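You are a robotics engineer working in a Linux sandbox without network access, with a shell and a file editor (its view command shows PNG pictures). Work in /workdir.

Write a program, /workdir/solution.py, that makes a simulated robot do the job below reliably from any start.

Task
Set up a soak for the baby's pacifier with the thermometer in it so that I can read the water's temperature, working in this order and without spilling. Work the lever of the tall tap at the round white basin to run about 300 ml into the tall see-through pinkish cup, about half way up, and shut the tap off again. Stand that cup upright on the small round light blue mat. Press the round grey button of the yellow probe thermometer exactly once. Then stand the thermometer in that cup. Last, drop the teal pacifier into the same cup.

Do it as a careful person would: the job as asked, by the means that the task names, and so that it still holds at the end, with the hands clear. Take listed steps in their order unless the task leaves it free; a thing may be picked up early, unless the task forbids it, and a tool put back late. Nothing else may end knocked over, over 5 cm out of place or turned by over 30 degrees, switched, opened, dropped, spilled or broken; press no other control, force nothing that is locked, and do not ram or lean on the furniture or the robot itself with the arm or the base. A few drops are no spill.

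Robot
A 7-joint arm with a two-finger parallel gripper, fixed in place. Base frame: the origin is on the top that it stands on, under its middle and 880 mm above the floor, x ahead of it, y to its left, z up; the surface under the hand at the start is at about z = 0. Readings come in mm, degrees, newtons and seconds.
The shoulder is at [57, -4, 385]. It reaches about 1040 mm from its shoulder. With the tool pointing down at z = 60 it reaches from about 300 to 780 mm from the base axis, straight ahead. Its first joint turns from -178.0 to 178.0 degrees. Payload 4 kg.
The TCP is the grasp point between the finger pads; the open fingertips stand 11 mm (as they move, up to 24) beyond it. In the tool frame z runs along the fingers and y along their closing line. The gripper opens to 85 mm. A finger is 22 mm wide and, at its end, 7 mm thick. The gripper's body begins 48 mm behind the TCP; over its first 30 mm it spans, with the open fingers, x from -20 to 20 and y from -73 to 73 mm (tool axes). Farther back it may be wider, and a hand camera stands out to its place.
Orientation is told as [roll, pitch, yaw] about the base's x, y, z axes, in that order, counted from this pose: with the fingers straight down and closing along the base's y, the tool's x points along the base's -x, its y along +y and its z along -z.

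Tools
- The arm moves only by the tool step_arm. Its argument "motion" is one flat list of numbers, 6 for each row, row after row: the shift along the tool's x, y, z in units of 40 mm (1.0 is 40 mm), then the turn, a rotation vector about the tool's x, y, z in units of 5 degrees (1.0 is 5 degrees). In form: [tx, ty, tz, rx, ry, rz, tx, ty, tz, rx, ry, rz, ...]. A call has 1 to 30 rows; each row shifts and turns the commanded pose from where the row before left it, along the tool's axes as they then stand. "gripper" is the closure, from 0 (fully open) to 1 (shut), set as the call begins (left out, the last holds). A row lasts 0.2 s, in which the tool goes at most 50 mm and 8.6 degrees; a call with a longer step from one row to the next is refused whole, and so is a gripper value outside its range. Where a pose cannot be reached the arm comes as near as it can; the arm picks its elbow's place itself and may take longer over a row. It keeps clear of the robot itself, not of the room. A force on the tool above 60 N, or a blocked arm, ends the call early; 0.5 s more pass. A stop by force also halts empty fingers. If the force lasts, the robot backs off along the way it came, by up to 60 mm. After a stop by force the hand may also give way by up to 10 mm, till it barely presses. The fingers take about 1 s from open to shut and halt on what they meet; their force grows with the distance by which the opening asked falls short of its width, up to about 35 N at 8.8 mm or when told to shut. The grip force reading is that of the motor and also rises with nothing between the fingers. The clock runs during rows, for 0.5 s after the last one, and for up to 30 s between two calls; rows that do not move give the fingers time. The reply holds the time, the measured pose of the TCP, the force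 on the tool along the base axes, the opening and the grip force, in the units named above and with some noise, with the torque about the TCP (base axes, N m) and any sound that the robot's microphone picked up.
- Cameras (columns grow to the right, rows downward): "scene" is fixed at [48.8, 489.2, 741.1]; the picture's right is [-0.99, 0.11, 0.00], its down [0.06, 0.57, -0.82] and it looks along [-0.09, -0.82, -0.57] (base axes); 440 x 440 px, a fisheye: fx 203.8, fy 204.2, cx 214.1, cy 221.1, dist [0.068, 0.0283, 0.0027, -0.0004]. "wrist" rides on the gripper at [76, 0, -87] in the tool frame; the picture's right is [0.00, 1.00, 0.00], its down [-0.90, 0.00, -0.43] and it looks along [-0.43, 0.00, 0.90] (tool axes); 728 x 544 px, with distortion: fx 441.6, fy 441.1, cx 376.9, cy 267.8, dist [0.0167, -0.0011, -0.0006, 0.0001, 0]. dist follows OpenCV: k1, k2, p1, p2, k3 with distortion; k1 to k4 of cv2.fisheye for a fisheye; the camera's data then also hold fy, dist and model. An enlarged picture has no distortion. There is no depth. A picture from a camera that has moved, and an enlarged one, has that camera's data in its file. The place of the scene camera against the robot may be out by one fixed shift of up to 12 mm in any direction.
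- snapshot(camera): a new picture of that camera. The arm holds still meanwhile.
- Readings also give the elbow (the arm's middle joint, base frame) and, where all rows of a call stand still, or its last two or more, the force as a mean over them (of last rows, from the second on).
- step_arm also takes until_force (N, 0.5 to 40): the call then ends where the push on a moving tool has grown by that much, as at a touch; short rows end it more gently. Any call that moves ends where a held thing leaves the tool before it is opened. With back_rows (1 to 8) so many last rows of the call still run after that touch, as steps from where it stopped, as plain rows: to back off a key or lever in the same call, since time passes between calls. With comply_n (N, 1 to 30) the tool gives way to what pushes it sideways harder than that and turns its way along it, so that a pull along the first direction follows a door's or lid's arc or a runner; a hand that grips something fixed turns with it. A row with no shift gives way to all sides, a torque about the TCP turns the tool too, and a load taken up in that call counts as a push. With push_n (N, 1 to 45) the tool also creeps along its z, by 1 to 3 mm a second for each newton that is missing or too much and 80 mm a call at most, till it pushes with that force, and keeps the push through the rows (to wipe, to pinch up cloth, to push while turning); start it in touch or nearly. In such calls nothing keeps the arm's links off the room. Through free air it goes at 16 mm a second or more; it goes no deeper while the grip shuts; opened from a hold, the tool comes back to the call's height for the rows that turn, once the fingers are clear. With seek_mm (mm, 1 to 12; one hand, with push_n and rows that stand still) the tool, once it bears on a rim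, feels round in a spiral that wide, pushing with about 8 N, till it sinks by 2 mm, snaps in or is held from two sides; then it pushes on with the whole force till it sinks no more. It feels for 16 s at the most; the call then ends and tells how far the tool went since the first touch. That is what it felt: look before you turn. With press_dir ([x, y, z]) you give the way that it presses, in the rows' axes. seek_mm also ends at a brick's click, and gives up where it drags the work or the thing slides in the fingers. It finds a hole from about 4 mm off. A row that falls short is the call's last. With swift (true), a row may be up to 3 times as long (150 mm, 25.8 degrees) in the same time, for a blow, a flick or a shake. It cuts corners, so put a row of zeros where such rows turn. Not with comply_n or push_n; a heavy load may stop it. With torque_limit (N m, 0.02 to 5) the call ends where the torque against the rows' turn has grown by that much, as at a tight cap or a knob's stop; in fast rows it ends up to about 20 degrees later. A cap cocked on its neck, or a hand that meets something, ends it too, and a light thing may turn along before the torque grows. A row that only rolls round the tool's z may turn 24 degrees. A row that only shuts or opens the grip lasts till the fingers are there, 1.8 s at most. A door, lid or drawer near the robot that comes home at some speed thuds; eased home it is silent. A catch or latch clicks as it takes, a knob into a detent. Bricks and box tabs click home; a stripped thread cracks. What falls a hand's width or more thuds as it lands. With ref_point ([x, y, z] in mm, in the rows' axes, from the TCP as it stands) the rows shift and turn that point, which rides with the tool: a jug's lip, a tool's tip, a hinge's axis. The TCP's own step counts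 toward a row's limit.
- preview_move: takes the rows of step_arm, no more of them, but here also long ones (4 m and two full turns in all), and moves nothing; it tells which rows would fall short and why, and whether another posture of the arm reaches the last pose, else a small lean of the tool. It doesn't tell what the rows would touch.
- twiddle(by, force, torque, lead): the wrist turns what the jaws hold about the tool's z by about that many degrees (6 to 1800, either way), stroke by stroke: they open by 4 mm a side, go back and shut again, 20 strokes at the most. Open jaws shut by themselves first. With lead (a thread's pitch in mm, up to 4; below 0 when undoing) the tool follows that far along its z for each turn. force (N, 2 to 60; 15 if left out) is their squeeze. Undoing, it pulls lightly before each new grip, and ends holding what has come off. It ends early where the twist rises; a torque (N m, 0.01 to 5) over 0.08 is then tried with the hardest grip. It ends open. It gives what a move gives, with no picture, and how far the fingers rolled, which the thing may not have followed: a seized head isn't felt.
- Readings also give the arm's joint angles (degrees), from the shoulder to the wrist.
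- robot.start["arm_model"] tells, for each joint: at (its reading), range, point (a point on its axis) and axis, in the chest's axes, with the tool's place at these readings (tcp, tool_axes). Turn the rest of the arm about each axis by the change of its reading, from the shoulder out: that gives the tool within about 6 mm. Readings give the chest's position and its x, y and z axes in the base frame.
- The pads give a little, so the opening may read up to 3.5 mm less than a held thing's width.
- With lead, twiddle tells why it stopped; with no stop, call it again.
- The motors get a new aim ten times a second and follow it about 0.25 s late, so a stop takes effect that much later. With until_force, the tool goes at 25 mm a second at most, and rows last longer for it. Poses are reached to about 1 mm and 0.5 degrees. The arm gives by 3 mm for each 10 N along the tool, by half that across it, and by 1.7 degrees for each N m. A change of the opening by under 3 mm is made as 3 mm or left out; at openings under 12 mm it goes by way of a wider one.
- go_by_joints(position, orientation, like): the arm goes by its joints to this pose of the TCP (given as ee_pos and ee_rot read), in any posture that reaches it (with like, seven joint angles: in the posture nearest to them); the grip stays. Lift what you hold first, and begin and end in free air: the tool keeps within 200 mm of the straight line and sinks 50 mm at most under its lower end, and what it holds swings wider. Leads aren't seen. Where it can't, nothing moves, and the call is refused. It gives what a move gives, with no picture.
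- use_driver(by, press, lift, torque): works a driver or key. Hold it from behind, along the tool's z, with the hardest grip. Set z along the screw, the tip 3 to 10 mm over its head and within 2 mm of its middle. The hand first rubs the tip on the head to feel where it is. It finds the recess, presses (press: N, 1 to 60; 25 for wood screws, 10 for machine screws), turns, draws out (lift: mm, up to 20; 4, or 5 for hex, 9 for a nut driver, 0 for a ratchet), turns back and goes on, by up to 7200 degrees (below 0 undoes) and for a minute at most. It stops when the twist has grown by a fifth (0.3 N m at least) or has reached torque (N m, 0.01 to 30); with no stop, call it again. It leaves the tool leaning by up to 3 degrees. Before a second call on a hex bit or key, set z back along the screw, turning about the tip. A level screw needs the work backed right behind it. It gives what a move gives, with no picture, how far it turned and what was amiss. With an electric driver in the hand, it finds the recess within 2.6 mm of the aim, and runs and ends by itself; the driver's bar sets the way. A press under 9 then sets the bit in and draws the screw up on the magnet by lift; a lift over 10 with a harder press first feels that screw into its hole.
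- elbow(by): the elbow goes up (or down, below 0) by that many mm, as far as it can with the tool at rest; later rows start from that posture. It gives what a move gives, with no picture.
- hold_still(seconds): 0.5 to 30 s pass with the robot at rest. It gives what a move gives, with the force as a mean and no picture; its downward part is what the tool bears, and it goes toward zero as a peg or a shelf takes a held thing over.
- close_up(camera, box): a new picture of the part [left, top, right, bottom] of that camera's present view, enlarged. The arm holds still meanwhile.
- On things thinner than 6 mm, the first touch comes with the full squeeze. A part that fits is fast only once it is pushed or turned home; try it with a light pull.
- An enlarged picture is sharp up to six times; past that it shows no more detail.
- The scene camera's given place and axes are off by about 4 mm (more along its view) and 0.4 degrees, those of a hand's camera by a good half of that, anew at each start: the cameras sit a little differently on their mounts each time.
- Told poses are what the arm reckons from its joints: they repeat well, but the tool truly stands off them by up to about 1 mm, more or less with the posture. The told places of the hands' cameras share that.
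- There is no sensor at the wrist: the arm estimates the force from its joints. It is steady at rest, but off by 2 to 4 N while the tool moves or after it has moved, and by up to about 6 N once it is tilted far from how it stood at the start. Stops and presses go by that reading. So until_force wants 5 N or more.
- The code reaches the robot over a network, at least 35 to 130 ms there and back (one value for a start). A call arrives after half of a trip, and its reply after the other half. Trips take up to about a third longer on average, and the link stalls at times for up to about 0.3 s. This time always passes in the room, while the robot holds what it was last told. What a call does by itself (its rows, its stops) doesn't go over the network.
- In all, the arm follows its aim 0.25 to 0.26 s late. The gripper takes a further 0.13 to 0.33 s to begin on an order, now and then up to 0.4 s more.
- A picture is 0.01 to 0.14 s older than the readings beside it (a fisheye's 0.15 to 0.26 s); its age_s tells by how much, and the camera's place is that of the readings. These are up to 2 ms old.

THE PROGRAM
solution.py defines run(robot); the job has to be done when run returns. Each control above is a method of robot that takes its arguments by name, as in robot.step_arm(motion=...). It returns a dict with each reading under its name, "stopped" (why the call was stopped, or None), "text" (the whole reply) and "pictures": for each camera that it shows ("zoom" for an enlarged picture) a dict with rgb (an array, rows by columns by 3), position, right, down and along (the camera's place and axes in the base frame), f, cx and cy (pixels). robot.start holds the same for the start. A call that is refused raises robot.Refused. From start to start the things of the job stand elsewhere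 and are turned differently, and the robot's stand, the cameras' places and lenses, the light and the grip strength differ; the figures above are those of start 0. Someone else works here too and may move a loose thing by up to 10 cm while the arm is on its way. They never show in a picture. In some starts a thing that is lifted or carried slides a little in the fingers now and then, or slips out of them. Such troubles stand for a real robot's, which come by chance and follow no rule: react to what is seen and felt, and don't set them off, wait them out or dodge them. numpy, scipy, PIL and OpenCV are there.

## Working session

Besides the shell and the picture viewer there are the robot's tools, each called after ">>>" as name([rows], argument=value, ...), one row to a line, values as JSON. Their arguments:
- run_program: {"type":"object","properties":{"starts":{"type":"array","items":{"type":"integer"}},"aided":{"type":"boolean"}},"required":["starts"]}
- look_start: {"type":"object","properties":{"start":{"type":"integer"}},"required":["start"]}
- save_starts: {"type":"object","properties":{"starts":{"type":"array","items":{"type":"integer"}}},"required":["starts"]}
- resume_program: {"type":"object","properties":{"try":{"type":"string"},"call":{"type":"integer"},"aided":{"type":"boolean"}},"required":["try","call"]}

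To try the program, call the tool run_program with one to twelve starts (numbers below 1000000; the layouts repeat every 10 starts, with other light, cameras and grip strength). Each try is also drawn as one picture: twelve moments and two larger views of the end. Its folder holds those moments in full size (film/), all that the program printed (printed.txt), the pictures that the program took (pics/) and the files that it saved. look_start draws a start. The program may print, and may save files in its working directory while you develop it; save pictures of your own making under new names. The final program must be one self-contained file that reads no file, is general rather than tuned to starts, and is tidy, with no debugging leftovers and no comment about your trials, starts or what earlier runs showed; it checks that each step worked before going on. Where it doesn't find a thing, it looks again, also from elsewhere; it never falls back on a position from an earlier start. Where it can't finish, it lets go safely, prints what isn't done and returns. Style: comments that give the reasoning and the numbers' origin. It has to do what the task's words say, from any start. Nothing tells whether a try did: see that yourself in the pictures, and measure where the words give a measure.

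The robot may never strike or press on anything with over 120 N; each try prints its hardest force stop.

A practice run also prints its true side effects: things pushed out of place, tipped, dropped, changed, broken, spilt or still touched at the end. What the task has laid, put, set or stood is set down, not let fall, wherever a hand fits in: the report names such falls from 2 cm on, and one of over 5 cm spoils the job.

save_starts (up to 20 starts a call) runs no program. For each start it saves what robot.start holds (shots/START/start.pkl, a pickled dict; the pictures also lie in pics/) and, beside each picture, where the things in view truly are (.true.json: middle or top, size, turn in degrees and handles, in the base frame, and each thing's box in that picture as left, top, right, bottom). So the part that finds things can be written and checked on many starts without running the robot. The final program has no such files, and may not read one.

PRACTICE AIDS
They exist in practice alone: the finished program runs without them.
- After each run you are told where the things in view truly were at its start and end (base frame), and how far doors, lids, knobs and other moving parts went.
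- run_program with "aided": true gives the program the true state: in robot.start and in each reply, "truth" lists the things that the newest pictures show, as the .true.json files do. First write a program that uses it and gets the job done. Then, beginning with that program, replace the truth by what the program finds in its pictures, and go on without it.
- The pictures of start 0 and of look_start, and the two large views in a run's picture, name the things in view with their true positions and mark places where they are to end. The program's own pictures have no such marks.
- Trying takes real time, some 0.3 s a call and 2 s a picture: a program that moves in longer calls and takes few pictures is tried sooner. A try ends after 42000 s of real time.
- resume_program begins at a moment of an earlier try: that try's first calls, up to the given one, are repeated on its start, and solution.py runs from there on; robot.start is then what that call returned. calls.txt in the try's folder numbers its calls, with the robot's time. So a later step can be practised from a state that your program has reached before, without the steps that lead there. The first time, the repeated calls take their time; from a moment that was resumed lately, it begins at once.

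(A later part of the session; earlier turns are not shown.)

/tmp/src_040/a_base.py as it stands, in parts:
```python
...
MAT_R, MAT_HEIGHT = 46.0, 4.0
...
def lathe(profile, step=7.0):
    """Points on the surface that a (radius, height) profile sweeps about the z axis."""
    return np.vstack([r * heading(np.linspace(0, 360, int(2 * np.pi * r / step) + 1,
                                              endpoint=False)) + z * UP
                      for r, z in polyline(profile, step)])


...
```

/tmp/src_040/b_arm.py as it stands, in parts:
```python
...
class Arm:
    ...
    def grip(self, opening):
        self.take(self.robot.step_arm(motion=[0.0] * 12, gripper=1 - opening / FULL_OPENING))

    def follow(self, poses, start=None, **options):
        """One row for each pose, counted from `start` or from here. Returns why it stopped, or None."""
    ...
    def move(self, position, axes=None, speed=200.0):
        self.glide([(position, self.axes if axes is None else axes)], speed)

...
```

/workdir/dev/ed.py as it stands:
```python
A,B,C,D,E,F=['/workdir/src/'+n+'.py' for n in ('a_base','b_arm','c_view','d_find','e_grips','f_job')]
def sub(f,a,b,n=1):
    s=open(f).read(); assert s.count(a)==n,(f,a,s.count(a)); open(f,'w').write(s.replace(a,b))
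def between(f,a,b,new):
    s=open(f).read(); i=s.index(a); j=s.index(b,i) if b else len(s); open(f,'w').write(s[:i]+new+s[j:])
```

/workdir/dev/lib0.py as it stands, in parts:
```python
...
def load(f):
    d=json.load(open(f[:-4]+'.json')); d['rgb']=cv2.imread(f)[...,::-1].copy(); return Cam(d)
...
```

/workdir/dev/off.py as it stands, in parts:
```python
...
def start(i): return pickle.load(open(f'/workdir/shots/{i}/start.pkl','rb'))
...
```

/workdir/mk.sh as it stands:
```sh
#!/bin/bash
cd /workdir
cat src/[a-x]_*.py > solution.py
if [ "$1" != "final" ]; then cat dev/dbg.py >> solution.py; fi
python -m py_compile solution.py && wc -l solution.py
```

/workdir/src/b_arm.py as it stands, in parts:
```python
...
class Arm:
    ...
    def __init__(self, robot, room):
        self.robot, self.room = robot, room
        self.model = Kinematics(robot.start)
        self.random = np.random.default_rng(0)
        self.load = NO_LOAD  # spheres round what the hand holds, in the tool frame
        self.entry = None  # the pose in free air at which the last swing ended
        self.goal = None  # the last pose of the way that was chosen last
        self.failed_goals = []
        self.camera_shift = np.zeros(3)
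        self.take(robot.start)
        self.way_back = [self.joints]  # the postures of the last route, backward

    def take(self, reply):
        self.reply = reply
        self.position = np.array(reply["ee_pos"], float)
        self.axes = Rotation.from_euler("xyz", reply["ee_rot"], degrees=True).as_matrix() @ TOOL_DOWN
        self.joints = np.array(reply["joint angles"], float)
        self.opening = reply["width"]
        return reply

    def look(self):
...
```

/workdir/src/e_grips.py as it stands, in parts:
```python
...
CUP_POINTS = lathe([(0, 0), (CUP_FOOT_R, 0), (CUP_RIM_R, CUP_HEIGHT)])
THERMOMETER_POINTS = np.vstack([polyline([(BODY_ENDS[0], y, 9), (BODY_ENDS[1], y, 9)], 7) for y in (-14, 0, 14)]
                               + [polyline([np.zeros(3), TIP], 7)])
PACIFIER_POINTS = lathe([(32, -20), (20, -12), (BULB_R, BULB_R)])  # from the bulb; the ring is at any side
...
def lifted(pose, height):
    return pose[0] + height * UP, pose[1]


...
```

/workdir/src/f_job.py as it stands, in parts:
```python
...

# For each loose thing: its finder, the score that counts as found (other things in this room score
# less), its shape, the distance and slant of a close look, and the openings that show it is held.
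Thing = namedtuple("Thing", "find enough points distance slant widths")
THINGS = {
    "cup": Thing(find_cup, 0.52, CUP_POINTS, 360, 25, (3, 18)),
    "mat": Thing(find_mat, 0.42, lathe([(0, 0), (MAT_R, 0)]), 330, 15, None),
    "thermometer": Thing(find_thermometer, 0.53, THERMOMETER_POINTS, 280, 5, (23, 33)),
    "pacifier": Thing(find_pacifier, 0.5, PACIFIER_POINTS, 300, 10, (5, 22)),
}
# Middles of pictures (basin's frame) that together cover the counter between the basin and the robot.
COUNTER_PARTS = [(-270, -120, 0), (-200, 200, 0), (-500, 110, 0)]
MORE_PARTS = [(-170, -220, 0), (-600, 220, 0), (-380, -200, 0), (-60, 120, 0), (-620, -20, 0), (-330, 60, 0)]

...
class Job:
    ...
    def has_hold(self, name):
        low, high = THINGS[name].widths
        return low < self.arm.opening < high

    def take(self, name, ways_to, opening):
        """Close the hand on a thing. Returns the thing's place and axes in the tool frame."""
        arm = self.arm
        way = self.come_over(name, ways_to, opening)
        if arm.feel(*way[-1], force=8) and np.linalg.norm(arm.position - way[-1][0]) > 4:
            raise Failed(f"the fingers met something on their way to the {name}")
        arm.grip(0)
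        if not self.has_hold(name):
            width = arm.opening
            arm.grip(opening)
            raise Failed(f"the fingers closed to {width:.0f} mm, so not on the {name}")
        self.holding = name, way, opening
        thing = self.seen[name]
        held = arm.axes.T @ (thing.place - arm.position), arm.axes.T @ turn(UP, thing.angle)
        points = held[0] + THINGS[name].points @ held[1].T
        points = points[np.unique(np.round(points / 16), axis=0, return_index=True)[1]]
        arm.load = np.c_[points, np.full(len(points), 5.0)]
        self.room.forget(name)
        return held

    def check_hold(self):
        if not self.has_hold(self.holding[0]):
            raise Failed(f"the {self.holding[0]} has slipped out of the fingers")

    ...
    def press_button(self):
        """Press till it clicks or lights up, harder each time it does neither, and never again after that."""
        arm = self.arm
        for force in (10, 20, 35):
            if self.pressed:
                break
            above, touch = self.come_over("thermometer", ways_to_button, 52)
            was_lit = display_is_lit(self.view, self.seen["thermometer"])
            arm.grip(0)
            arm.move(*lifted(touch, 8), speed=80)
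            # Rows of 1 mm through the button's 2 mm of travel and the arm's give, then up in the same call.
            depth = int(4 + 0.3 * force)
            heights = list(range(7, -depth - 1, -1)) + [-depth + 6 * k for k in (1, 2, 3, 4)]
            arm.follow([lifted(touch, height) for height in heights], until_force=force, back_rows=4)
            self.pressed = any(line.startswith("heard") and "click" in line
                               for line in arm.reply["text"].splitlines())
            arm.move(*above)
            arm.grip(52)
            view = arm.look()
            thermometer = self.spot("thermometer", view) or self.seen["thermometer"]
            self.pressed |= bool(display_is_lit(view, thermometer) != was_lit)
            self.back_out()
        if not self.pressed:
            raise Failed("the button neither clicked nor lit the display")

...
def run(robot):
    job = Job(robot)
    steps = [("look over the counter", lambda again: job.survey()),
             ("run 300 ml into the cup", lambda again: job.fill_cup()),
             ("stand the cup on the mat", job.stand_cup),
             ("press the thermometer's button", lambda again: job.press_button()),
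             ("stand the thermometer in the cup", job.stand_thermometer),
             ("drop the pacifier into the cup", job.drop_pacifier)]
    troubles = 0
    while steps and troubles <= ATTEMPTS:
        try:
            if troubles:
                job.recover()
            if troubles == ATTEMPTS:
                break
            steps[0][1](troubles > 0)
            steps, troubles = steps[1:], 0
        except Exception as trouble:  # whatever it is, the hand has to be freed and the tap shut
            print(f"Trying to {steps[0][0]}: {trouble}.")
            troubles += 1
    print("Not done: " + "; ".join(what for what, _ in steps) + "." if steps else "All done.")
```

```bash
cd /workdir; for f in runs/03[79]*/log.txt runs/043*/log.txt; do echo -n "${f:5:12} "; awk '/> take \(pacifier/,/> release/' $f | awk '/gripper.: 1.0/{p=1} p' | grep -o " w [0-9.]*" | tr -d 'w\n'; echo; done; grep -l "left the tool" runs/0[23]*/log.txt | while read f; do grep -n "left the tool" $f | grep -v FAILED | cut -c1-120 | sed "s|^|${f:5:12} |"; done
```

```text
037_start150   12.0  12.0  12.0  12.0  12.0  12.0  12.0  12.0  12.0  12.0  12.0  12.0  12.0  12.0  12.0  12.0  12.0  12.0  12.0  12.0  12.0  12.0  12.0  12.0
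037_start151   11.6  11.6  11.6  11.6  11.6  11.6  11.6
037_start152   12.1  12.4  12.1  12.1  12.1  12.1  12.4  12.1
037_start153   12.4  12.4  12.4  12.4  12.4  12.4  12.1
037_start154   11.6  11.6  11.6  11.6  11.6  11.6  11.6  11.6  11.6
037_start155   11.6  11.6  11.6  11.6  11.6  11.6  11.6
037_start156   11.5  11.5  12.0  11.5  12.0  11.5  12.0  12.0
037_start157   12.2  11.9  11.9  11.9  11.9  11.9  11.9  11.9
037_start158   12.5  12.5  12.5  12.5  12.5  12.5  12.5
037_start159   10.8  11.2  11.5  11.2  11.2  11.2  11.2  11.2
039_start160   11.2  11.9  11.9  11.9  11.9  11.2  11.9
039_start161   11.6  11.6  13.3  11.6  11.6  11.6  11.6  11.6
039_start162   12.4  12.0  11.5  12.0  12.0  11.5  11.5  11.5
039_start163   11.5  11.5  11.5  11.5  11.5  11.5  11.5
039_start164   12.3  12.3  12.3  12.3  12.3  12.3  12.0  12.0
039_start165   12.0  12.0  12.0  12.0  12.0  12.0  12.0
039_start166   12.9  12.9  12.9  12.9  12.9  12.9  12.9  12.9
039_start167   11.5  11.5  11.5  11.5  11.5  11.5  11.5  11.5
039_start168   12.1  12.1  12.1  12.1  12.1  12.1  12.1  12.1
039_start169   12.5  11.6  11.6  11.6  11.6  11.6  11.6  11.6
043_start178   11.5  11.5  14.0  11.5  11.5  11.5  11.5  11.5
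021_start122 114:[ 49  109.3]    step 18  p [ 522.8 -526.4  286.6] w 0.0 F [0.3 1.4 1. ]  stopped in row 9: the held thing left the t
021_start128 231:[102  221.0]    step 12  p [ 737.1 -180.4  257.9] w 0.0 F [-2.  -1.4  3.7]  stopped in row 9: the held thing left th
022_start122 7:[  7  107.7]    step 18  p [ 519.9 -545.3  273.5] w 0.0 F [-0.5  0.5  0.9]  stopped in row 10: the held thing left the
022_start122 17:<run_path>.Failed: the arm did not get to [ 463. -684.  275.] (stopped in row 10: the held thing left the tool; the c
023_start124 307:[136  307.9]    step 30  p [ 916.5 -252.9  195. ] w 0.0 F [-0.8  0.9  0.3]  stopped in row 6: the held thing left th
028_start136 302:[136  295.7]    step 3  p [337.5 107.9  78.6] w 0.0 F [-1.1  0.4 -1. ]  stopped in row 3: the held thing left the to
028_start143 295:[131  288.5]    step 3  p [331.  251.2  78.1] w 0.0 F [-1.3  0.2  0.3]  stopped in row 3: the held thing left the to
029_start130 350:[154  328.0]    go_b   p [322.4 -28.1  78.3] w 0.0 F [1.9 2.  0. ] q [  9  46   2 125  21  30  13] the held thing le
034_start134 318:[110  907.9]    go_b   p [ 783.5 -491.4  114.2] w 0.0 F [ 1.2  0.2 -1.4] q [-44  85 -14  17 -13  52  66] the held th
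034_start134 383:[137  959.0]    go_b   p [420.8  37.6 305.3] w 0.0 F [ 0.9  1.9 -2.5] q [  8  -1   2 139   5  11  -6] the held thing
035_start134 152:[ 64  686.1]    go_b   p [ 762.7 -510.2  379.4] w 0.0 F [1.3 0.6 4.2] q [-13  58  34  48  13  34  28] the held thing
037_start154 346:[154  340.8]    go_b   p [382.7  17.5 141.8] w 0.0 F [-0.9 -0.1 -1.3] q [ 13  33  -1 127  29  27  45] the held thing
039_start161 113:[ 48   75.2]    step 30  p [663.3  36.3 216.9] w 0.0 F [ 0.9 -3.  -3.1]  stopped in row 10: the held thing left the 
```

```bash
cd /workdir; python -c "
import pickle; s=pickle.load(open('shots/0/start.pkl','rb')); print(list(s))"; for f in runs/0[23][4789]*/log.txt; do echo -n "${f:5:12} "; grep -o "^\[ *[0-9]*\|heard.*" $f | grep -B1 heard | grep -v "^--" | tr '\n' ' '; echo; done | cut -c1-150; for f in runs/03[456]*/log.txt; do echo -n "${f:5:12} "; grep -B1 "< take" $f | grep -o " w [0-9.]*" | tr -d '\n'; echo; done
```

```text
['stopped', 'text', 'time_s', 'ee_pos', 'ee_rot', 'ft_force', 'ft_torque', 'width', 'grasp_force', 'joint angles', 'elbow', 'chest position', 'chest axes', 'pictures', 'arm_model']
024_start130 [143 heard: click 
024_start131 [116 heard: click 
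024_start132 [146 heard: click 
024_start133 [126 heard: click 
024_start134 [137 heard: click 
024_start135 [125 heard: click 
024_start136 [129 heard: click 
024_start137 [117 heard: click 
024_start138 [117 heard: click 
024_start139 [118 heard: click 
028_start132 [121 heard: click 
028_start136 [122 heard: click 
028_start137 [120 heard: click 
028_start143 [117 heard: click 
028_start148 [173 heard: click 
028_start149 [119 heard: click 
029_start130 [117 heard: click [133 heard: click 
029_start131 [115 heard: click [189 heard: thud 
029_start134 [139 heard: click [157 heard: click, thud [225 heard: thud 
029_start135 [117 heard: click [192 heard: thud 
034_start134 [110 heard: thud [137 heard: thud, thud 
037_start150 [127 heard: click 
037_start151 [120 heard: click 
037_start152 [121 heard: click 
037_start153 [115 heard: click 
037_start154 [137 heard: click 
037_start155 [116 heard: click 
037_start156 [121 heard: click 
037_start157 [116 heard: click 
037_start158 [282 heard: click 
037_start159 [117 heard: click 
039_start160 [142 heard: click 
039_start161 [195 heard: click 
039_start162 [117 heard: click 
039_start163 [117 heard: click 
039_start164 [128 heard: click 
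039_start165 [119 heard: click 
039_start166 [124 heard: click 
039_start167 [116 heard: click 
039_start168 [125 heard: click 
039_start169 [130 heard: click 
034_start134  w 11.9 w 11.5 w 11.2 w 12.2
035_start134  w 12.2 w 12.2
036_start135  w 11.5
```

```bash
cd /workdir; grep -E "^\[(12[89]|13[0-5])" runs/029_start130/log.txt | cut -c1-170; echo; grep -E "^\[(15[2-8])" runs/029_start134/log.txt | cut -c1-170; echo;  grep -E "^\[(15[0-5])" runs/037_start154/log.txt | cut -c1-170
```

```text
[128  293.2]    step 11 {'until_force': 8} p [333.8 -21.   28.4] w 52.5 F [1.  2.1 1.8]  
[129  295.0]    step 2 {'gripper': 1.0} p [334.  -21.   28.3] w 28.1 F [0.9 2.2 2.6]  
[129  295.0] < take ([-67.4  -1.   40.4], arr(3, 3)) 
[130  295.0]    snap
[131  296.4]    step 3  p [333.2 -20.2  78.6] w 28.1 F [ 0.5  2.9 -0.3]  
[131  296.4] FORCED DROP thermometer [333.2 -20.2  78.6]
[132  297.8]    step 4  p [333.  -20.5 168.6] w 28.1 F [ 2.1  1.3 -2.3]  
[133  299.3]    step 2 {'gripper': 0.2941176470588235} p [333.1 -20.5 168.4] w 59.6 F [ 2.   1.2 -1.8]   heard: click
[134  301.3]    step 2 {'gripper': 1.0} p [333.1 -20.5 168.3] w 0.0 F [ 2.   1.3 -1.8]  
[134  301.3] < lower_thermometer FAILED the thermometer has slipped out of the fingers
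[134  301.3] < stand_thermometer FAILED the thermometer has slipped out of the fingers
[134  301.3] > recover ()
[135  302.3]    step 2 {'gripper': 1.0} p [333.1 -20.5 168.3] w 0.0 F [ 2.   1.3 -1.8]  

[152  349.4]    step 2 {'gripper': 1.0} p [373.6  14.3  28.5] w 28.0 F [ 0.8  1.4 -0.9]  
[152  349.4] < take ([-68.1  -0.3  40.8], arr(3, 3)) 
[153  349.4]    snap
[154  350.9]    step 3  p [372.2  12.7  78.5] w 28.0 F [ 1.   0.4 -1.7]  
[155  352.1]    step 3  p [371.6  15.8 128.2] w 28.0 F [-0.7  1.3 -3. ]  
[155  352.1] FORCED DROP thermometer [371.6  15.8 128.2]
[156  353.4]    step 4  p [371.9  16.8 218.2] w 28.0 F [ 1.5  0.2 -2.8]  
[157  354.9]    step 2 {'gripper': 0.2941176470588235} p [371.6  16.8 218. ] w 59.8 F [ 1.1  0.2 -2.6]   heard: click, thud
[158  356.7]    step 2 {'gripper': 1.0} p [371.6  16.9 217.9] w 0.0 F [ 1.   0.2 -2.6]  
[158  356.7] < lower_thermometer FAILED the thermometer has slipped out of the fingers
[158  356.7] < stand_thermometer FAILED the thermometer has slipped out of the fingers
[158  356.7] > recover ()

[150  336.0]    step 2 {'gripper': 1.0} p [371.9  17.   28.3] w 28.0 F [2.4 1.7 0. ]  
[150  336.0] < take ([-68.1  -0.6  40.3], arr(3, 3)) cpu 3.1
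[151  336.0]    snap
[152  337.4]    step 3  p [370.9  15.8  78.7] w 28.0 F [ 1.3  1.4 -1.6]  
[153  338.6]    step 3  p [371.5  17.1 128.2] w 28.0 F [ 0.9  1.  -0.9]  
[153  338.6] > cup_still_on_mat ()
[153  338.6] > locate (cup)
[153  338.6]   REFUSED go_by_joints it found no way there; nothing moved
[154  340.8]    go_b   p [382.7  17.5 141.8] w 0.0 F [-0.9 -0.1 -1.3] q [ 13  33  -1 127  29  27  45] the held thing left the tool; the commanded pose is now the measured
[154  340.8] < reach FAILED the arm was stopped on its way (the held thing left the tool; the commanded pose is now the measured one)
[154  340.8] < locate FAILED the arm was stopped on its way (the held thing left the tool; the commanded pose is now the measured one)
[154  340.8] < cup_still_on_mat FAILED the arm was stopped on its way (the held thing left the tool; the commanded pose is now the measured one)
[154  340.8] < lower_thermometer FAILED the arm was stopped on its way (the held thing left the tool; the commanded pose is now the measured one)
[154  340.8] < stand_thermometer FAILED the arm was stopped on its way (the held thing left the tool; the commanded pose is now the measured one)
[154  340.8] > recover ()
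[155  341.8]    step 2 {'gripper': 1.0} p [382.2  17.2 141.3] w 0.0 F [-0.6 -0.1 -1.2]  
[155  341.8] > make_sure_tap_is_shut ()
[155  341.8] > stand_thermometer (True)
[155  341.8] > cup_on_mat (14.00)
[155  341.8] > mat_under_cup ()
[155  341.8] > locate (cup)
```

```bash
cd /workdir; python - <<'EOF'
exec(open('/workdir/dev/ed.py').read())
between(F,'# For each loose thing: its finder','# Middles of pictures','''# For each loose thing: its finder, the score that counts as found (other things in this room score
# less), its shape, the distance and slant of a close look, the opening asked for to hold it, and the
# openings that show it is held. Only the cup needs the whole squeeze; 4 or 5 mm short gives about 18 N.
# Fingers that stop at 24 cannot pinch the thermometer's button (18 with the body) if it rolls between them.
Thing = namedtuple("Thing", "find enough points distance slant asked widths")
THINGS = {
    "cup": Thing(find_cup, 0.52, CUP_POINTS, 360, 25, 0, (3, 18)),
    "mat": Thing(find_mat, 0.42, lathe([(0, 0), (MAT_R, 0)]), 330, 15, None, None),
    "thermometer": Thing(find_thermometer, 0.53, THERMOMETER_POINTS, 280, 5, 24, (26, 33)),
    "pacifier": Thing(find_pacifier, 0.5, PACIFIER_POINTS, 300, 10, 7, (9, 22)),
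}
''')
sub(F,'''        arm.grip(0)
        if not self.has_hold(name):''','''        arm.grip(THINGS[name].asked)
        if not self.has_hold(name):''')
sub(F,'''                arm.grip(0)
                self.check_hold()''','''                arm.grip(THINGS[name].asked)
                self.check_hold()''')
sub(B,'''        self.camera_shift = np.zeros(3)
''','''        self.camera_shift = np.zeros(3)
        self.clicked = False  # whether a click has been heard since this was last cleared
''')
sub(B,'''        self.opening = reply["width"]
''','''        self.opening = reply["width"]
        self.clicked |= "click" in str(reply.get("heard"))
''')
sub(F,'''            arm.follow([lifted(touch, height) for height in heights], until_force=force, back_rows=4)
            self.pressed = any(line.startswith("heard") and "click" in line
                               for line in arm.reply["text"].splitlines())
            arm.move(*above)
''','''            arm.clicked = False
            arm.follow([lifted(touch, height) for height in heights], until_force=force, back_rows=4)
            self.pressed, arm.clicked = arm.clicked, False
            arm.move(*above)
''')
sub(F,'''    print("Not done: " + "; ".join(what for what, _ in steps) + "." if steps else "All done.")''',
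'''    undone = [what for what, _ in steps]
    if job.pressed and job.arm.clicked:  # a fall can hit the button, and the task allows no further press
        undone.append("keep the thermometer switched on, for its button was heard to click a second time")
    print("Not done: " + "; ".join(undone) + "." if undone else "All done.")''')
EOF
./mk.sh; awk 'length>116' src/*.py; diff -r /tmp/src_040 src | grep -c '^[<>]'
```

```text
1969 solution.py
63
```

>>> run_program(starts=[178,179,184,189])

```text
start 178: the program ran to its end; ended at 384 s after 203 calls; force stops 0; side effects: none; picture: runs/047_start178/film.png
truly, at the start (base frame, mm): measuring cup middle [531.0, 66.0, 68.0], turned -88.0 degrees; drip mat middle [705.0, -4.0, 2.0], turned 99.0 degrees; probe thermometer middle [361.0, -66.0, 7.0], turned -25.0 degrees; pacifier middle [557.0, -193.0, 17.0], turned 139.0 degrees
truly, at the end (base frame, mm): measuring cup middle [705.0, -4.0, 72.0], turned -29.0 degrees; drip mat middle [705.0, -4.0, 2.0], turned 99.0 degrees; probe thermometer start button middle [737.0, -6.0, 153.0], slid to -0.0 (shut 0.0, open 2.0); probe thermometer middle [712.0, -6.0, 84.0], turned 179.0 degrees; pacifier middle [682.0, 9.0, 62.0], turned -113.0 degrees; gold bangle middle [420.0, -225.0, 9.0], turned 180.0 degrees; battery cover middle [515.0, -418.0, 162.0], turned to -0.0 degrees (shut 0.0, open 120.0); rechargeable battery middle [480.0, -330.0, 25.0], turned 180.0 degrees; automatic soap dispenser middle [515.0, -369.0, 85.0], turned 180.0 degrees; battery middle [440.0, -310.0, 25.0], turned 180.0 degrees; jewelry dish middle [380.0, -225.0, 7.0], turned 180.0 degrees; silver brooch middle [340.0, -250.0, 11.0], turned 180.0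 degrees
truly, parts that move: battery cover turns from 0 (shut) to 120 (open) degrees: -0 at the start, -0 to -0 on the way, -0 at the end; ultrasonic cleaner lid turns from 0 (shut) to 105 (open) degrees: -0 at the start, -0 to -0 on the way, -0 at the end; ultrasonic cleaner start button slides from 0 (shut) to 3 (open) mm: -0 at the start, -0 to -0 on the way, -0 at the end; counter tap turns from 0 (shut) to 45 (open) degrees: 0 at the start, 0 to 12.9 on the way, 0 at the end; probe thermometer start button slides from 0 (shut) to 2 (open) mm: -0 at the start, -0 to -0 on the way, -0 at the end; electric toothbrush start button slides from 0 (shut) to 2 (open) mm: -0 at the start, -0 to -0 on the way, -0 at the end; nail care drawer slides from 0 (shut) to 380 (open) mm: 0 at the start, 0 to 0 on the way, 0 at the end; tweezers leg turns from 0 (shut) to 6 (open) degrees: -0 at the start, -0 to -0 on the way, -0 at the end
Trying to run 300 ml into the cup: the arm did not get to [ 813. -250.  191.] (stopped in row 12: the held thing left the tool; the commanded pose is now the measured one).
The cup holds about 303 ml.
All done.

start 179: the program ran to its end; ended at 442 s after 234 calls; force stops 0; side effects: spilled 18 ml or g; something was spilt; picture: runs/047_start179/film.png
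truly, at the start (base frame, mm): measuring cup middle [702.0, 64.0, 68.0], turned 26.0 degrees; drip mat middle [665.0, -208.0, 2.0], turned -107.0 degrees; probe thermometer start button middle [347.0, 57.0, 16.0], slid to -0.0 (shut 0.0, open 2.0); probe thermometer middle [329.0, -14.0, 7.0], turned -104.0 degrees; pacifier middle [703.0, -453.0, 17.0], turned -27.0 degrees
truly, at the end (base frame, mm): measuring cup middle [665.0, -204.0, 72.0], turned 9.0 degrees; drip mat middle [665.0, -208.0, 2.0], turned -107.0 degrees; probe thermometer start button middle [696.0, -210.0, 154.0], slid to -0.0 (shut 0.0, open 2.0); probe thermometer middle [673.0, -204.0, 85.0], turned 167.0 degrees; pacifier middle [640.0, -205.0, 64.0], turned -69.0 degrees; battery cover middle [615.0, -418.0, 162.0], turned to -0.0 degrees (shut 0.0, open 120.0); automatic soap dispenser middle [615.0, -369.0, 85.0], turned 180.0 degrees; battery middle [540.0, -310.0, 25.0], turned 180.0 degrees; rechargeable battery middle [580.0, -330.0, 25.0], turned 180.0 degrees; gold bangle middle [520.0, -225.0, 9.0], turned 180.0 degrees; jewelry dish middle [480.0, -225.0, 7.0], turned 180.0 degrees; ultrasonic cleaner lid middle [400.0, -414.0, 106.0], turned to -0.0 degrees (shut 0.0, open 105.0); silver brooch middle [440.0, -250.0, 11.0], turned 180.0 degrees; ultrasonic cleaner start button middle [340.0, -332.0, 53.0], slid to -0.0 (shut 0.0, open 3.0); ultrasonic cleaner middle [400.0, -400.0, 50.0], turned 180.0 degrees; dental retainer middle [343.0, -228.0, 5.0], turned -160.0 degrees
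truly, parts that move: probe thermometer start button slides from 0 (shut) to 2 (open) mm: -0 at the start, -0 to -0 on the way, -0 at the end; battery cover turns from 0 (shut) to 120 (open) degrees: -0 at the start, -0 to -0 on the way, -0 at the end; counter tap turns from 0 (shut) to 45 (open) degrees: 0 at the start, 0 to 12.7 on the way, 0 at the end; ultrasonic cleaner lid turns from 0 (shut) to 105 (open) degrees: -0 at the start, -0 to -0 on the way, -0 at the end; ultrasonic cleaner start button slides from 0 (shut) to 3 (open) mm: -0 at the start, -0 to -0 on the way, -0 at the end; electric toothbrush start button slides from 0 (shut) to 2 (open) mm: -0 at the start, -0 to -0 on the way, -0 at the end; tweezers leg turns from 0 (shut) to 6 (open) degrees: -0 at the start, -0 to -0 on the way, -0 at the end; nail care drawer slides from 0 (shut) to 380 (open) mm: 0 at the start, 0 to 0 on the way, 0 at the end
The cup holds about 298 ml.
Trying to stand the cup on the mat: the cup has slipped out of the fingers.
All done.

start 184: the program ran to its end; ended at 398 s after 221 calls; force stops 0; side effects: none; picture: runs/047_start184/film.png
truly, at the start (base frame, mm): measuring cup middle [814.0, 48.0, 68.0], turned -161.0 degrees; drip mat middle [516.0, 42.0, 2.0], turned 167.0 degrees; probe thermometer start button middle [373.0, 13.0, 16.0], slid to -0.0 (shut 0.0, open 2.0); probe thermometer middle [377.0, -60.0, 7.0], turned -87.0 degrees; pacifier middle [754.0, -435.0, 17.0], turned -55.0 degrees
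truly, at the end (base frame, mm): measuring cup middle [515.0, 41.0, 72.0], turned -176.0 degrees; drip mat middle [516.0, 42.0, 2.0], turned 168.0 degrees; probe thermometer start button middle [534.0, 69.0, 153.0], slid to -0.0 (shut 0.0, open 2.0); probe thermometer middle [519.0, 48.0, 84.0], turned -124.0 degrees; pacifier middle [495.0, 29.0, 78.0], turned 47.0 degrees; jewelry dish middle [480.0, -225.0, 7.0], turned 180.0 degrees; gold bangle middle [520.0, -225.0, 9.0], turned 180.0 degrees; silver brooch middle [440.0, -250.0, 11.0], turned 180.0 degrees; dental retainer middle [343.0, -228.0, 5.0], turned -160.0 degrees; worn toothbrush head middle [210.0, -313.0, 186.0], turned 180.0 degrees; battery middle [540.0, -310.0, 25.0], turned 180.0 degrees; rechargeable battery middle [580.0, -330.0, 25.0], turned 180.0 degrees; ultrasonic cleaner lid middle [400.0, -414.0, 106.0], turned to -0.0 degrees (shut 0.0, open 105.0); electric toothbrush middle [210.0, -315.0, 83.0], turned 180.0 degrees; automatic soap dispenser middle [615.0, -369.0, 85.0], turned 180.0 degrees; ultrasonic cleaner middle [400.0, -400.0, 50.0], turned 180.0 degrees
truly, parts that move: probe thermometer start button slides from 0 (shut) to 2 (open) mm: -0 at the start, -0 to -0 on the way, -0 at the end; battery cover turns from 0 (shut) to 120 (open) degrees: -0 at the start, -0 to -0 on the way, -0 at the end; counter tap turns from 0 (shut) to 45 (open) degrees: 0 at the start, 0 to 13 on the way, 0 at the end; ultrasonic cleaner lid turns from 0 (shut) to 105 (open) degrees: -0 at the start, -0 to -0 on the way, -0 at the end; lens solution bottle lid turns from 0 (shut) to 150 (open) degrees: -0 at the start, -0 to -0 on the way, -0 at the end; ultrasonic cleaner start button slides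 from 0 (shut) to 3 (open) mm: -0 at the start, -0 to -0 on the way, -0 at the end; electric toothbrush start button slides from 0 (shut) to 2 (open) mm: -0 at the start, -0 to -0 on the way, -0 at the end; nail care drawer slides from 0 (shut) to 380 (open) mm: 0 at the start, 0 to 0 on the way, 0 at the end
Trying to run 300 ml into the cup: the arm did not get to [ 915. -248.  191.] (stopped in row 8: the held thing left the tool; the commanded pose is now the measured one).
Trying to run 300 ml into the cup: the arm did not get to [ 882. -252.  191.] (stopped in row 9: the held thing left the tool; the commanded pose is now the measured one).
The cup holds about 298 ml.
All done.

start 189: the program ran to its end; ended at 343 s after 190 calls; force stops 0; side effects: none; picture: runs/047_start189/film.png
truly, at the start (base frame, mm): measuring cup middle [702.0, 64.0, 68.0], turned 26.0 degrees; drip mat middle [665.0, -208.0, 2.0], turned -107.0 degrees; probe thermometer start button middle [347.0, 57.0, 16.0], slid to -0.0 (shut 0.0, open 2.0); probe thermometer middle [329.0, -14.0, 7.0], turned -104.0 degrees; pacifier middle [703.0, -453.0, 17.0], turned -27.0 degrees
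truly, at the end (base frame, mm): measuring cup middle [651.0, -208.0, 72.0], turned 16.0 degrees; drip mat middle [665.0, -208.0, 2.0], turned -107.0 degrees; probe thermometer start button middle [681.0, -218.0, 164.0], slid to -0.0 (shut 0.0, open 2.0); probe thermometer middle [674.0, -216.0, 91.0], turned 162.0 degrees; pacifier middle [633.0, -207.0, 61.0], turned -51.0 degrees; battery cover middle [603.0, -418.0, 162.0], turned to -0.0 degrees (shut 0.0, open 120.0); automatic soap dispenser middle [610.0, -370.0, 85.0], turned 172.0 degrees; battery middle [540.0, -310.0, 25.0], turned 180.0 degrees; rechargeable battery middle [580.0, -330.0, 25.0], turned 180.0 degrees; gold bangle middle [520.0, -225.0, 9.0], turned 180.0 degrees; jewelry dish middle [480.0, -225.0, 7.0], turned 180.0 degrees; ultrasonic cleaner lid middle [400.0, -414.0, 106.0], turned to -0.0 degrees (shut 0.0, open 105.0); silver brooch middle [440.0, -250.0, 11.0], turned 180.0 degrees; ultrasonic cleaner start button middle [340.0, -332.0, 53.0], slid to -0.0 (shut 0.0, open 3.0); ultrasonic cleaner middle [400.0, -400.0, 50.0], turned 180.0 degrees; dental retainer middle [343.0, -228.0, 5.0], turned -160.0 degrees
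truly, parts that move: probe thermometer start button slides from 0 (shut) to 2 (open) mm: -0 at the start, -0 to -0 on the way, -0 at the end; battery cover turns from 0 (shut) to 120 (open) degrees: -0 at the start, -0 to -0 on the way, -0 at the end; counter tap turns from 0 (shut) to 45 (open) degrees: 0 at the start, 0 to 13.3 on the way, 0 at the end; ultrasonic cleaner lid turns from 0 (shut) to 105 (open) degrees: -0 at the start, -0 to -0 on the way, -0 at the end; ultrasonic cleaner start button slides from 0 (shut) to 3 (open) mm: -0 at the start, -0 to -0 on the way, -0 at the end; electric toothbrush start button slides from 0 (shut) to 2 (open) mm: -0 at the start, -0 to -0 on the way, -0 at the end; nail care drawer slides from 0 (shut) to 380 (open) mm: 0 at the start, 0 to 0 on the way, 0 at the end; brush drawer slides from 0 (shut) to 380 (open) mm: 0 at the start, 0 to 0 on the way, 0 at the end
The cup holds about 303 ml.
All done.
```

```bash
cd /workdir; awk '/> stand_cup/,/> press_button/' runs/047_start179/log.txt | cut -c1-175 | head -90
```

```text
[ 88  168.7] > stand_cup (False)
[ 88  168.7] > cup_on_mat (8.00)
[ 88  168.7] > locate (mat)
[ 89  171.8]    go_b   p [ 569.3 -179.8  209.1] w 84.8 F [1.6 1.2 0.2] q [-23  32  -3 119   4  -3  -1] 
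[ 89  171.8] < reach look at [ 668. -211.    4.] way 0 of 90 cost 0.0 gap [60.] cpu 0.1
[ 90  171.8]    snap
[ 90  171.8] < find_mat S([ 665.1 -209.6    4. ], 0.83, 0.0) 
[ 90  171.8] < locate S([ 665.1 -209.6    4. ], 0.83, 0.0) 
[ 90  171.8] > move_cup ([ 665.1 -209.6    4. ])
[ 90  171.8] > take (cup, function, 38)
[ 90  171.8] > come_over (cup, function, 38)
[ 90  171.8] > locate (cup)
[ 91  174.9]    go_b   p [ 710.5 -235.8  221.6] w 84.8 F [-2.1  4.3  3.2] q [-22  49  -1 112   3 -44   0] 
[ 91  174.9] < reach look at [ 912. -302.   74.] way 0 of 90 cost 0.0 gap [60.] cpu 0.1
[ 92  174.9]    snap
[ 92  174.9] < find_cup S([ 911.5 -302.2   12. ], 0.85, 0.0) 
[ 92  174.9] < locate S([ 911.5 -302.2   12. ], 0.85, 0.0) 
[ 93  176.8]    step 2 {'gripper': 0.5529411764705883} p [ 710.3 -235.6  221.4] w 38.3 F [-1.9  4.3  3.3]  
[ 94  181.0]    go_b   p [ 923.6 -235.4  259.1] w 38.3 F [-2.1  1.   1. ] q [-8 63 13 49 -2 22 -5] 
[ 95  184.0]    step 12 {'until_force': 10} p [ 921.9 -260.3  210.6] w 38.3 F [-0.1  2.   2.2]  
[ 95  184.0] < reach the cup way 0 of 11 cost 0.0 gap [30.] cpu 0.1
[ 96  184.0]    snap
[ 96  184.0] < find_cup S([ 909.2 -299.3   12. ], 0.60, 0.0) 
[ 97  185.0]    step 1  p [ 921.1 -257.7  210.3] w 38.3 F [-1.   1.9 -0.1]  
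[ 97  185.0] < come_over (([ 920.9 -257.4  210. ], arr(3, 3)), ([ 920.9 -257.4  135. ], arr(3, 3))) 
[ 98  188.8]    step 16 {'until_force': 8} p [ 920.8 -256.7  135.4] w 38.3 F [-2.2  2.   3.6]  
[ 99  190.4]    step 2 {'gripper': 1.0} p [ 921.3 -256.5  137.7] w 11.1 F [-1.1  1.2  4.8]  
[ 99  190.4] < take ([-94.5  31.   88.8], arr(3, 3)) 
[100  191.8]    step 4  p [ 919.9 -256.5  159.8] w 3.2 F [0.2 2.3 2.4]  
[100  191.8] > carry_cup ([ 665.1 -209.6    4. ])
[101  197.9]    step 20  p [ 649.7 -165.1  274.4] w 2.7 F [-1.1  2.  -2.4]  
[101  197.9] < carry_cup FAILED the cup has slipped out of the fingers
[101  197.9] < move_cup FAILED the cup has slipped out of the fingers
[101  197.9] < cup_on_mat FAILED the cup has slipped out of the fingers
[101  197.9] < stand_cup FAILED the cup has slipped out of the fingers
[101  197.9] > recover ()
[102  198.9]    step 2 {'gripper': 1.0} p [ 649.8 -164.7  273.6] w 2.7 F [-1.9  2.  -2. ]  
[102  198.9] > make_sure_tap_is_shut ()
[102  198.9] > stand_cup (True)
[102  198.9] > locate (cup)
[103  200.6]    go_b   p [ 505.3 -161.9  276.9] w 2.7 F [-1.1  3.7 -1.9] q [-26  17  -5 136   4 -16   0] 
[104  203.0]    step 2 {'gripper': 0.0} p [ 505.3 -162.1  277.1] w 85.3 F [-1.1  3.   3.2]   heard: thud
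[104  203.0] < reach look at [ 648. -208.   66.] way 0 of 90 cost 0.0 gap [60.] cpu 0.1
[105  203.0]    snap
[105  203.0] < find_cup S([ 544.9 -236.7    4. ], 0.18, 0.0) 
[106  208.2]    go_b   p [ 543.9 -273.2  391.6] w 85.3 F [ 0.1 -0.2  0.8] q [-58  30 -21  78 -20  65  80] 
[106  208.2] < reach look at [ 648. -208.   66.] way 6 of 90 cost 8.0 gap [60.] cpu 0.1
[107  208.2]    snap
[107  208.2] < find_cup S([ 572.5 -267.9    4. ], 0.21, 0.0) 
[108  213.9]    go_b   p [ 543.  -146.6  304.3] w 85.3 F [-0.9  0.9  2.8] q [-11  30   2  86   7  62 -10] 
[109  219.3]    go_b   p [577.  -34.6 358.5] w 85.3 F [-2.6  2.1  0.4] q [  35   29   23   94   37   59 -103] 
[109  219.3] < reach look at [ 648. -208.   66.] way 0 of 90 cost 0.0 gap [60.] cpu 0.1
[110  219.3]    snap
[110  219.3] < find_cup S([ 589.8 -215.7    4. ], 0.22, 0.0) 
[111  225.8]    go_b   p [ 565.3 -320.8  368.8] w 85.3 F [-0.5 -0.4  1.1] q [-34  26  -1  84  -1  48   4] 
[111  225.8] < reach look at [ 634. -360.    0.] way 0 of 90 cost 0.0 gap [60.] cpu 0.1
[112  225.8]    snap
[112  225.8] < find_cup S([ 328.5 -212.2    0. ], 0.33, 0.0) 
[113  228.2]    go_b   p [622.9 -33.9 368.8] w 85.3 F [0.  1.1 1.9] q [-4 22  0 91  0 45  0] 
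[113  228.2] < reach look at [702. -39.   0.] way 0 of 90 cost 0.0 gap [60.] cpu 0.1
[114  228.2]    snap
[114  228.2] < find_cup S([ 492.7 -106.4    0. ], 0.53, 0.0) 
[115  230.6]    go_b   p [447.6 -96.6 316.4] w 85.3 F [0.1 0.6 1.1] q [-12   8   3 120  -2  35   5] 
[115  230.6] < reach look at [ 493. -106.   62.] way 12 of 90 cost 16.7 gap [60.] cpu 0.1
[116  230.6]    snap
[116  230.6] < find_cup S([ 493.2 -106.1    0. ], 0.95, 0.0) 
[116  230.6] < locate S([ 493.2 -106.1    0. ], 0.95, 0.0) 
[116  230.6] > cup_on_mat (8.00)
[116  230.6] > mat_under_cup ()
[116  230.6] > locate (cup)
[117  231.7]    go_b   p [447.7 -96.6 316.5] w 85.3 F [0.2 0.7 1.1] q [-12   8   3 120  -2  35   5] 
[117  231.7] < reach look at [ 493. -106.   62.] way 12 of 90 cost 16.7 gap [60.] cpu 0.1
[118  231.7]    snap
[118  231.7] < find_cup S([ 492.6 -106.2    0. ], 0.94, 0.0) 
[118  231.7] < locate S([ 492.6 -106.2    0. ], 0.94, 0.0) 
[118  231.7] < find_mat_under S([ 441.1 -202.7    4. ], 0.12, 0.0) 
[119  237.1]    go_b   p [ 428.5 -171.8  195.9] w 85.3 F [-1.2 -0.6  3.2] q [-61  37  -6 136  82 -41   5] 
[120  239.4]    go_b   p [ 276.7 -175.8  201.3] w 85.3 F [0.4 2.2 3.2] q [-96  50   6 141 111 -62  13] 
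[120  239.4] < reach look at [ 493. -106.   40.] way 0 of 90 cost 0.0 gap [59.] cpu 0.2
[121  239.4]    snap
[121  239.4] < find_mat_under S([ 440.4 -199.5    4. ], 0.09, 0.0) 
[122  245.5]    go_b   p [568.8 104.6 312.3] w 85.3 F [-1.3  1.7  3.4] q [  4  17  -2 125  68  -9 -66] 
[123  250.8]    go_b   p [481.2 119.8 201.3] w 85.3 F [-3.3  1.8  0.9] q [  62   65   35   81   18   79 -131] 
[123  250.8] < reach look at [ 493. -106.   40.] way 54 of 90 cost 11.2 gap [60.] cpu 0.7
[124  250.8]    snap
[124  250.8] < find_mat_under S([ 435.4 -205.9    4. ], 0.09, 0.0) 
[124  250.8] > locate (mat)
[125  255.5]    go_b   p [ 574.  -101.8  256.6] w 85.3 F [-2.3  2.3  2.5] q [ 12  29  16 108  29  28 -58] 
[126  258.2]    go_b   p [ 566.8 -178.5  208.3] w 85.3 F [-1.3  0.5  2.3] q [-20  31   0 120  32  -4 -29] 
[126  258.2] < reach look at [ 665. -210.    4.] way 0 of 90 cost 0.0 gap [60.] cpu 0.2
```

```bash
cd /workdir; awk '/> stand_cup/,/> press_button/' runs/047_start189/log.txt | grep -v snap | cut -c1-175 | tail -32; echo; awk '/> take \(pacifier/,/> pacifier_in_cup/' runs/047_start189/log.txt | grep -v snap | cut -c1-175
```

```text
[ 94  176.8]    go_b   p [ 912.7 -225.1  259.5] w 38.0 F [-1.3  2.3 -0.4] q [-6 61 14 54 -3 19 -5] 
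[ 95  179.8]    step 12 {'until_force': 10} p [ 912.5 -250.8  209.8] w 38.0 F [0.  2.5 1.3]  
[ 95  179.8] < reach the cup way 0 of 11 cost 0.0 gap [32.] cpu 0.1
[ 96  179.8] < find_cup S([ 903.3 -293.    12. ], 0.62, 0.0) 
[ 97  180.7]    step 1  p [ 914.7 -251.2  209.6] w 38.0 F [-0.5  2.6  0.6]  
[ 97  180.7] < come_over (([ 914.8 -251.   210. ], arr(3, 3)), ([ 914.8 -251.   135. ], arr(3, 3))) 
[ 98  184.3]    step 15 {'until_force': 8} p [ 914.4 -250.6  135. ] w 38.0 F [ 0.2  2.7 -0.7]  
[ 99  186.1]    step 2 {'gripper': 1.0} p [ 914.8 -251.1  137.6] w 11.2 F [0.5 2.2 2.3]  
[ 99  186.1] < take ([-94.7  30.5  88.1], arr(3, 3)) 
[100  187.5]    step 4  p [ 914.6 -251.1  160. ] w 11.2 F [-0.6  2.7 -3.7]  
[100  187.5] > carry_cup ([ 662.4 -206.6    4. ])
[101  193.4]    step 20  p [ 641.8 -161.   274.1] w 11.2 F [-1.2  2.8 -3.9]  
[102  199.2]    step 25 {'until_force': 8} p [ 643.1 -163.3  151.9] w 11.2 F [ 0.3  3.2 -3.5]  
[103  201.2]    step 7 {'until_force': 6.0} p [ 655.  -164.7  152. ] w 11.2 F [ 0.2  2.7 -3.6]  
[103  201.2] > set_down (([ 655.3 -165.2  127. ], arr(3, 3)))
[104  203.8]    step 12 {'until_force': 6} p [ 655.4 -166.   130.2] w 11.2 F [-0.1  4.3 -0.4]  stopped in row 10: the force on the tool changed by as much as was asked; the co
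[105  205.0]    step 5 {'until_force': 6} p [ 655.7 -165.7  129.9] w 11.2 F [-0.5  3.7 -0.1]  stopped in row 3: the force on the tool changed by as much as was asked; the comm
[105  205.0] > release ((([ 655.7 -165.7  204.9], arr(3, 3))))
[106  206.5]    step 2 {'gripper': 0.5529411764705883} p [ 655.7 -165.7  129.8] w 37.5 F [-0.1  3.   1.8]  
[107  207.9]    step 4  p [ 655.3 -165.1  205.6] w 37.5 F [ 0.   2.6 -0.2]  
[107  207.9] > mat_under_cup ()
[107  207.9] > locate (cup)
[108  209.8]    go_b   p [ 510.4 -161.   277.3] w 37.5 F [-0.6  2.3  0.6] q [-26  18  -5 135   5 -16  -1] 
[109  211.6]    step 2 {'gripper': 0.0} p [ 510.7 -160.9  277.3] w 85.2 F [-0.7  2.3  0.4]  
[109  211.6] < reach look at [ 653. -206.   66.] way 0 of 90 cost 0.0 gap [60.] cpu 0.1
[110  211.6] < find_cup S([ 651.1 -209.7    4. ], 0.74, 0.0) 
[110  211.6] < locate S([ 651.1 -209.7    4. ], 0.74, 0.0) 
[110  211.6] < find_mat_under S([ 662.3 -206.9    4. ], 0.62, 0.0) 
[110  211.6] < mat_under_cup S([ 662.3 -206.9    4. ], 0.62, 0.0) 
[110  211.6] > off_mat ()
[110  211.6] < off_mat 7.40 
[110  211.6] > press_button ()

[156  283.9] > take (pacifier, function, 32)
[156  283.9] > come_over (pacifier, function, 32)
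[156  283.9] > locate (pacifier)
[157  286.2]    go_b   p [ 627.8 -395.7  256.8] w 85.2 F [ 0.9  1.8 -0.7] q [-37  42  -2  80  -2  30   5] 
[157  286.2] < reach look at [ 704. -443.   15.] way 1 of 90 cost 10.0 gap [40.] cpu 0.1
[158  286.2] < find_pacifier S([ 705.2 -443.6   26. ], 0.96, -27.8) 
[158  286.2] < locate S([ 705.2 -443.6   26. ], 0.96, -27.8) 
[158  286.2] > scan ([ 705.2 -443.6   26. ], 380)
[159  289.0]    go_b   p [ 647.9 -370.6  288. ] w 85.2 F [ 0.7  0.5 -0.7] q [-22  42  10  74   6  40 -28] 
[159  289.0] < reach look at [ 705. -444.   26.] way 18 of 90 cost 5.0 gap [60.] cpu 0.2
[161  290.1]    step 2  p [ 692.9 -369.6  287.7] w 85.2 F [-0.4  0.4 -1.3]  
[163  291.5]    step 3  p [ 648.  -324.2  288.3] w 85.2 F [ 1.3  1.4 -1.5]  
[165  292.8]    step 3  p [ 602.6 -370.1  287.1] w 85.2 F [ 1.1  1.7 -1.1]  
[167  294.2]    step 3  p [ 648.6 -415.7  288. ] w 85.2 F [ 0.7  1.4 -1.1]  
[169  299.4]    step 2 {'gripper': 0.6235294117647059} p [ 648.4 -415.3  287.8] w 32.5 F [ 0.3  1.4 -1.2]  
[170  303.5]    go_b   p [ 720.4 -410.9  130.5] w 32.5 F [ 1.9  0.  -1.6] q [-26  78   7  19   6  73 -36] 
[171  306.4]    step 12 {'until_force': 10} p [ 702.8 -428.7   80.4] w 32.5 F [ 1.2  1.  -1.5]  
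[171  306.4] < reach the pacifier way 1521 of 3528 cost 5.5 gap [8.] cpu 1.1
[172  306.4] < find_pacifier S([ 705.5 -443.9   26. ], 0.97, -26.8) 
[173  307.6]    step 1  p [ 703.  -428.5   80.7] w 32.5 F [ 1.1  0.8 -1.6]  
[173  307.6] < come_over (([ 702.9 -428.8   80.4], arr(3, 3)), ([ 704.9 -440.    40. ], arr(3, 3))) cpu 5.8
[174  310.8]    step 9 {'until_force': 8} p [ 705.8 -439.8   41.1] w 32.5 F [ 0.9  0.6 -1.8]  
[175  313.6]    step 2 {'gripper': 0.9176470588235294} p [ 705.3 -439.8   41.5] w 12.8 F [ 1.6  0.6 -0.3]  
[175  313.6] < take ([-0.3  0.4 16. ], arr(3, 3)) cpu 5.8
[176  314.4]    step 1  p [ 704.1 -439.7   47.2] w 12.8 F [ 1.1  0.  -2.1]  
[177  315.5]    step 2  p [ 703.9 -428.2   81.9] w 12.8 F [0.6 0.3 0. ]  
[178  316.7]    step 3  p [ 720.7 -411.3  129.9] w 12.8 F [ 1.8  1.1 -1.3]  
[178  316.7] > cup_still_on_mat ()
[178  316.7] > locate (cup)
[179  319.8]    go_b   p [ 685.8 -451.7  435.1] w 12.8 F [ 0.   0.3 -1.2] q [-30  39   2  58  16  45  -4] 
[180  324.0]    go_b   p [ 509.7 -163.4  277.2] w 12.8 F [ 1.2  1.8 -0.1] q [-26  18  -4 135   7 -16  -3] 
[180  324.0] < reach look at [ 652. -209.   66.] way 0 of 90 cost 0.0 gap [60.] cpu 0.4
[181  324.0] < find_cup S([ 653.8 -209.3    4. ], 0.57, 0.0) 
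[181  324.0] < locate S([ 653.8 -209.3    4. ], 0.57, 0.0) 
[181  324.0] > off_mat ()
[181  324.0] < off_mat 5.48 
[181  324.0] < cup_still_on_mat [ 653.8 -209.3    4. ] 
[182  328.4]    go_b   p [ 641.7 -203.   265.6] w 12.8 F [ 0.6  0.7 -0.4] q [-11  40   6  78   6  50 -20] 
[182  328.4] < reach the cup way 50 of 90 cost 7.0 gap [60.] cpu 0.2
[183  333.0]    step 20 {'until_force': 7} p [ 643.4 -203.6  167.4] w 12.8 F [ 1.   0.2 -0.7]  
[183  333.0] > release ((([ 642.  -202.9  266.5], arr(3, 3)), ([ 641.7 -203.   265.6], arr(3, 3))))
[184  334.6]    step 2 {'gripper': 0.6235294117647059} p [ 643.3 -203.6  167.4] w 31.5 F [ 0.9  0.2 -0.5]  
[185  336.4]    step 6  p [ 641.3 -202.8  266.3] w 31.5 F [ 1.7  0.8 -1.7]  
[185  336.4] > pacifier_in_cup ()
```

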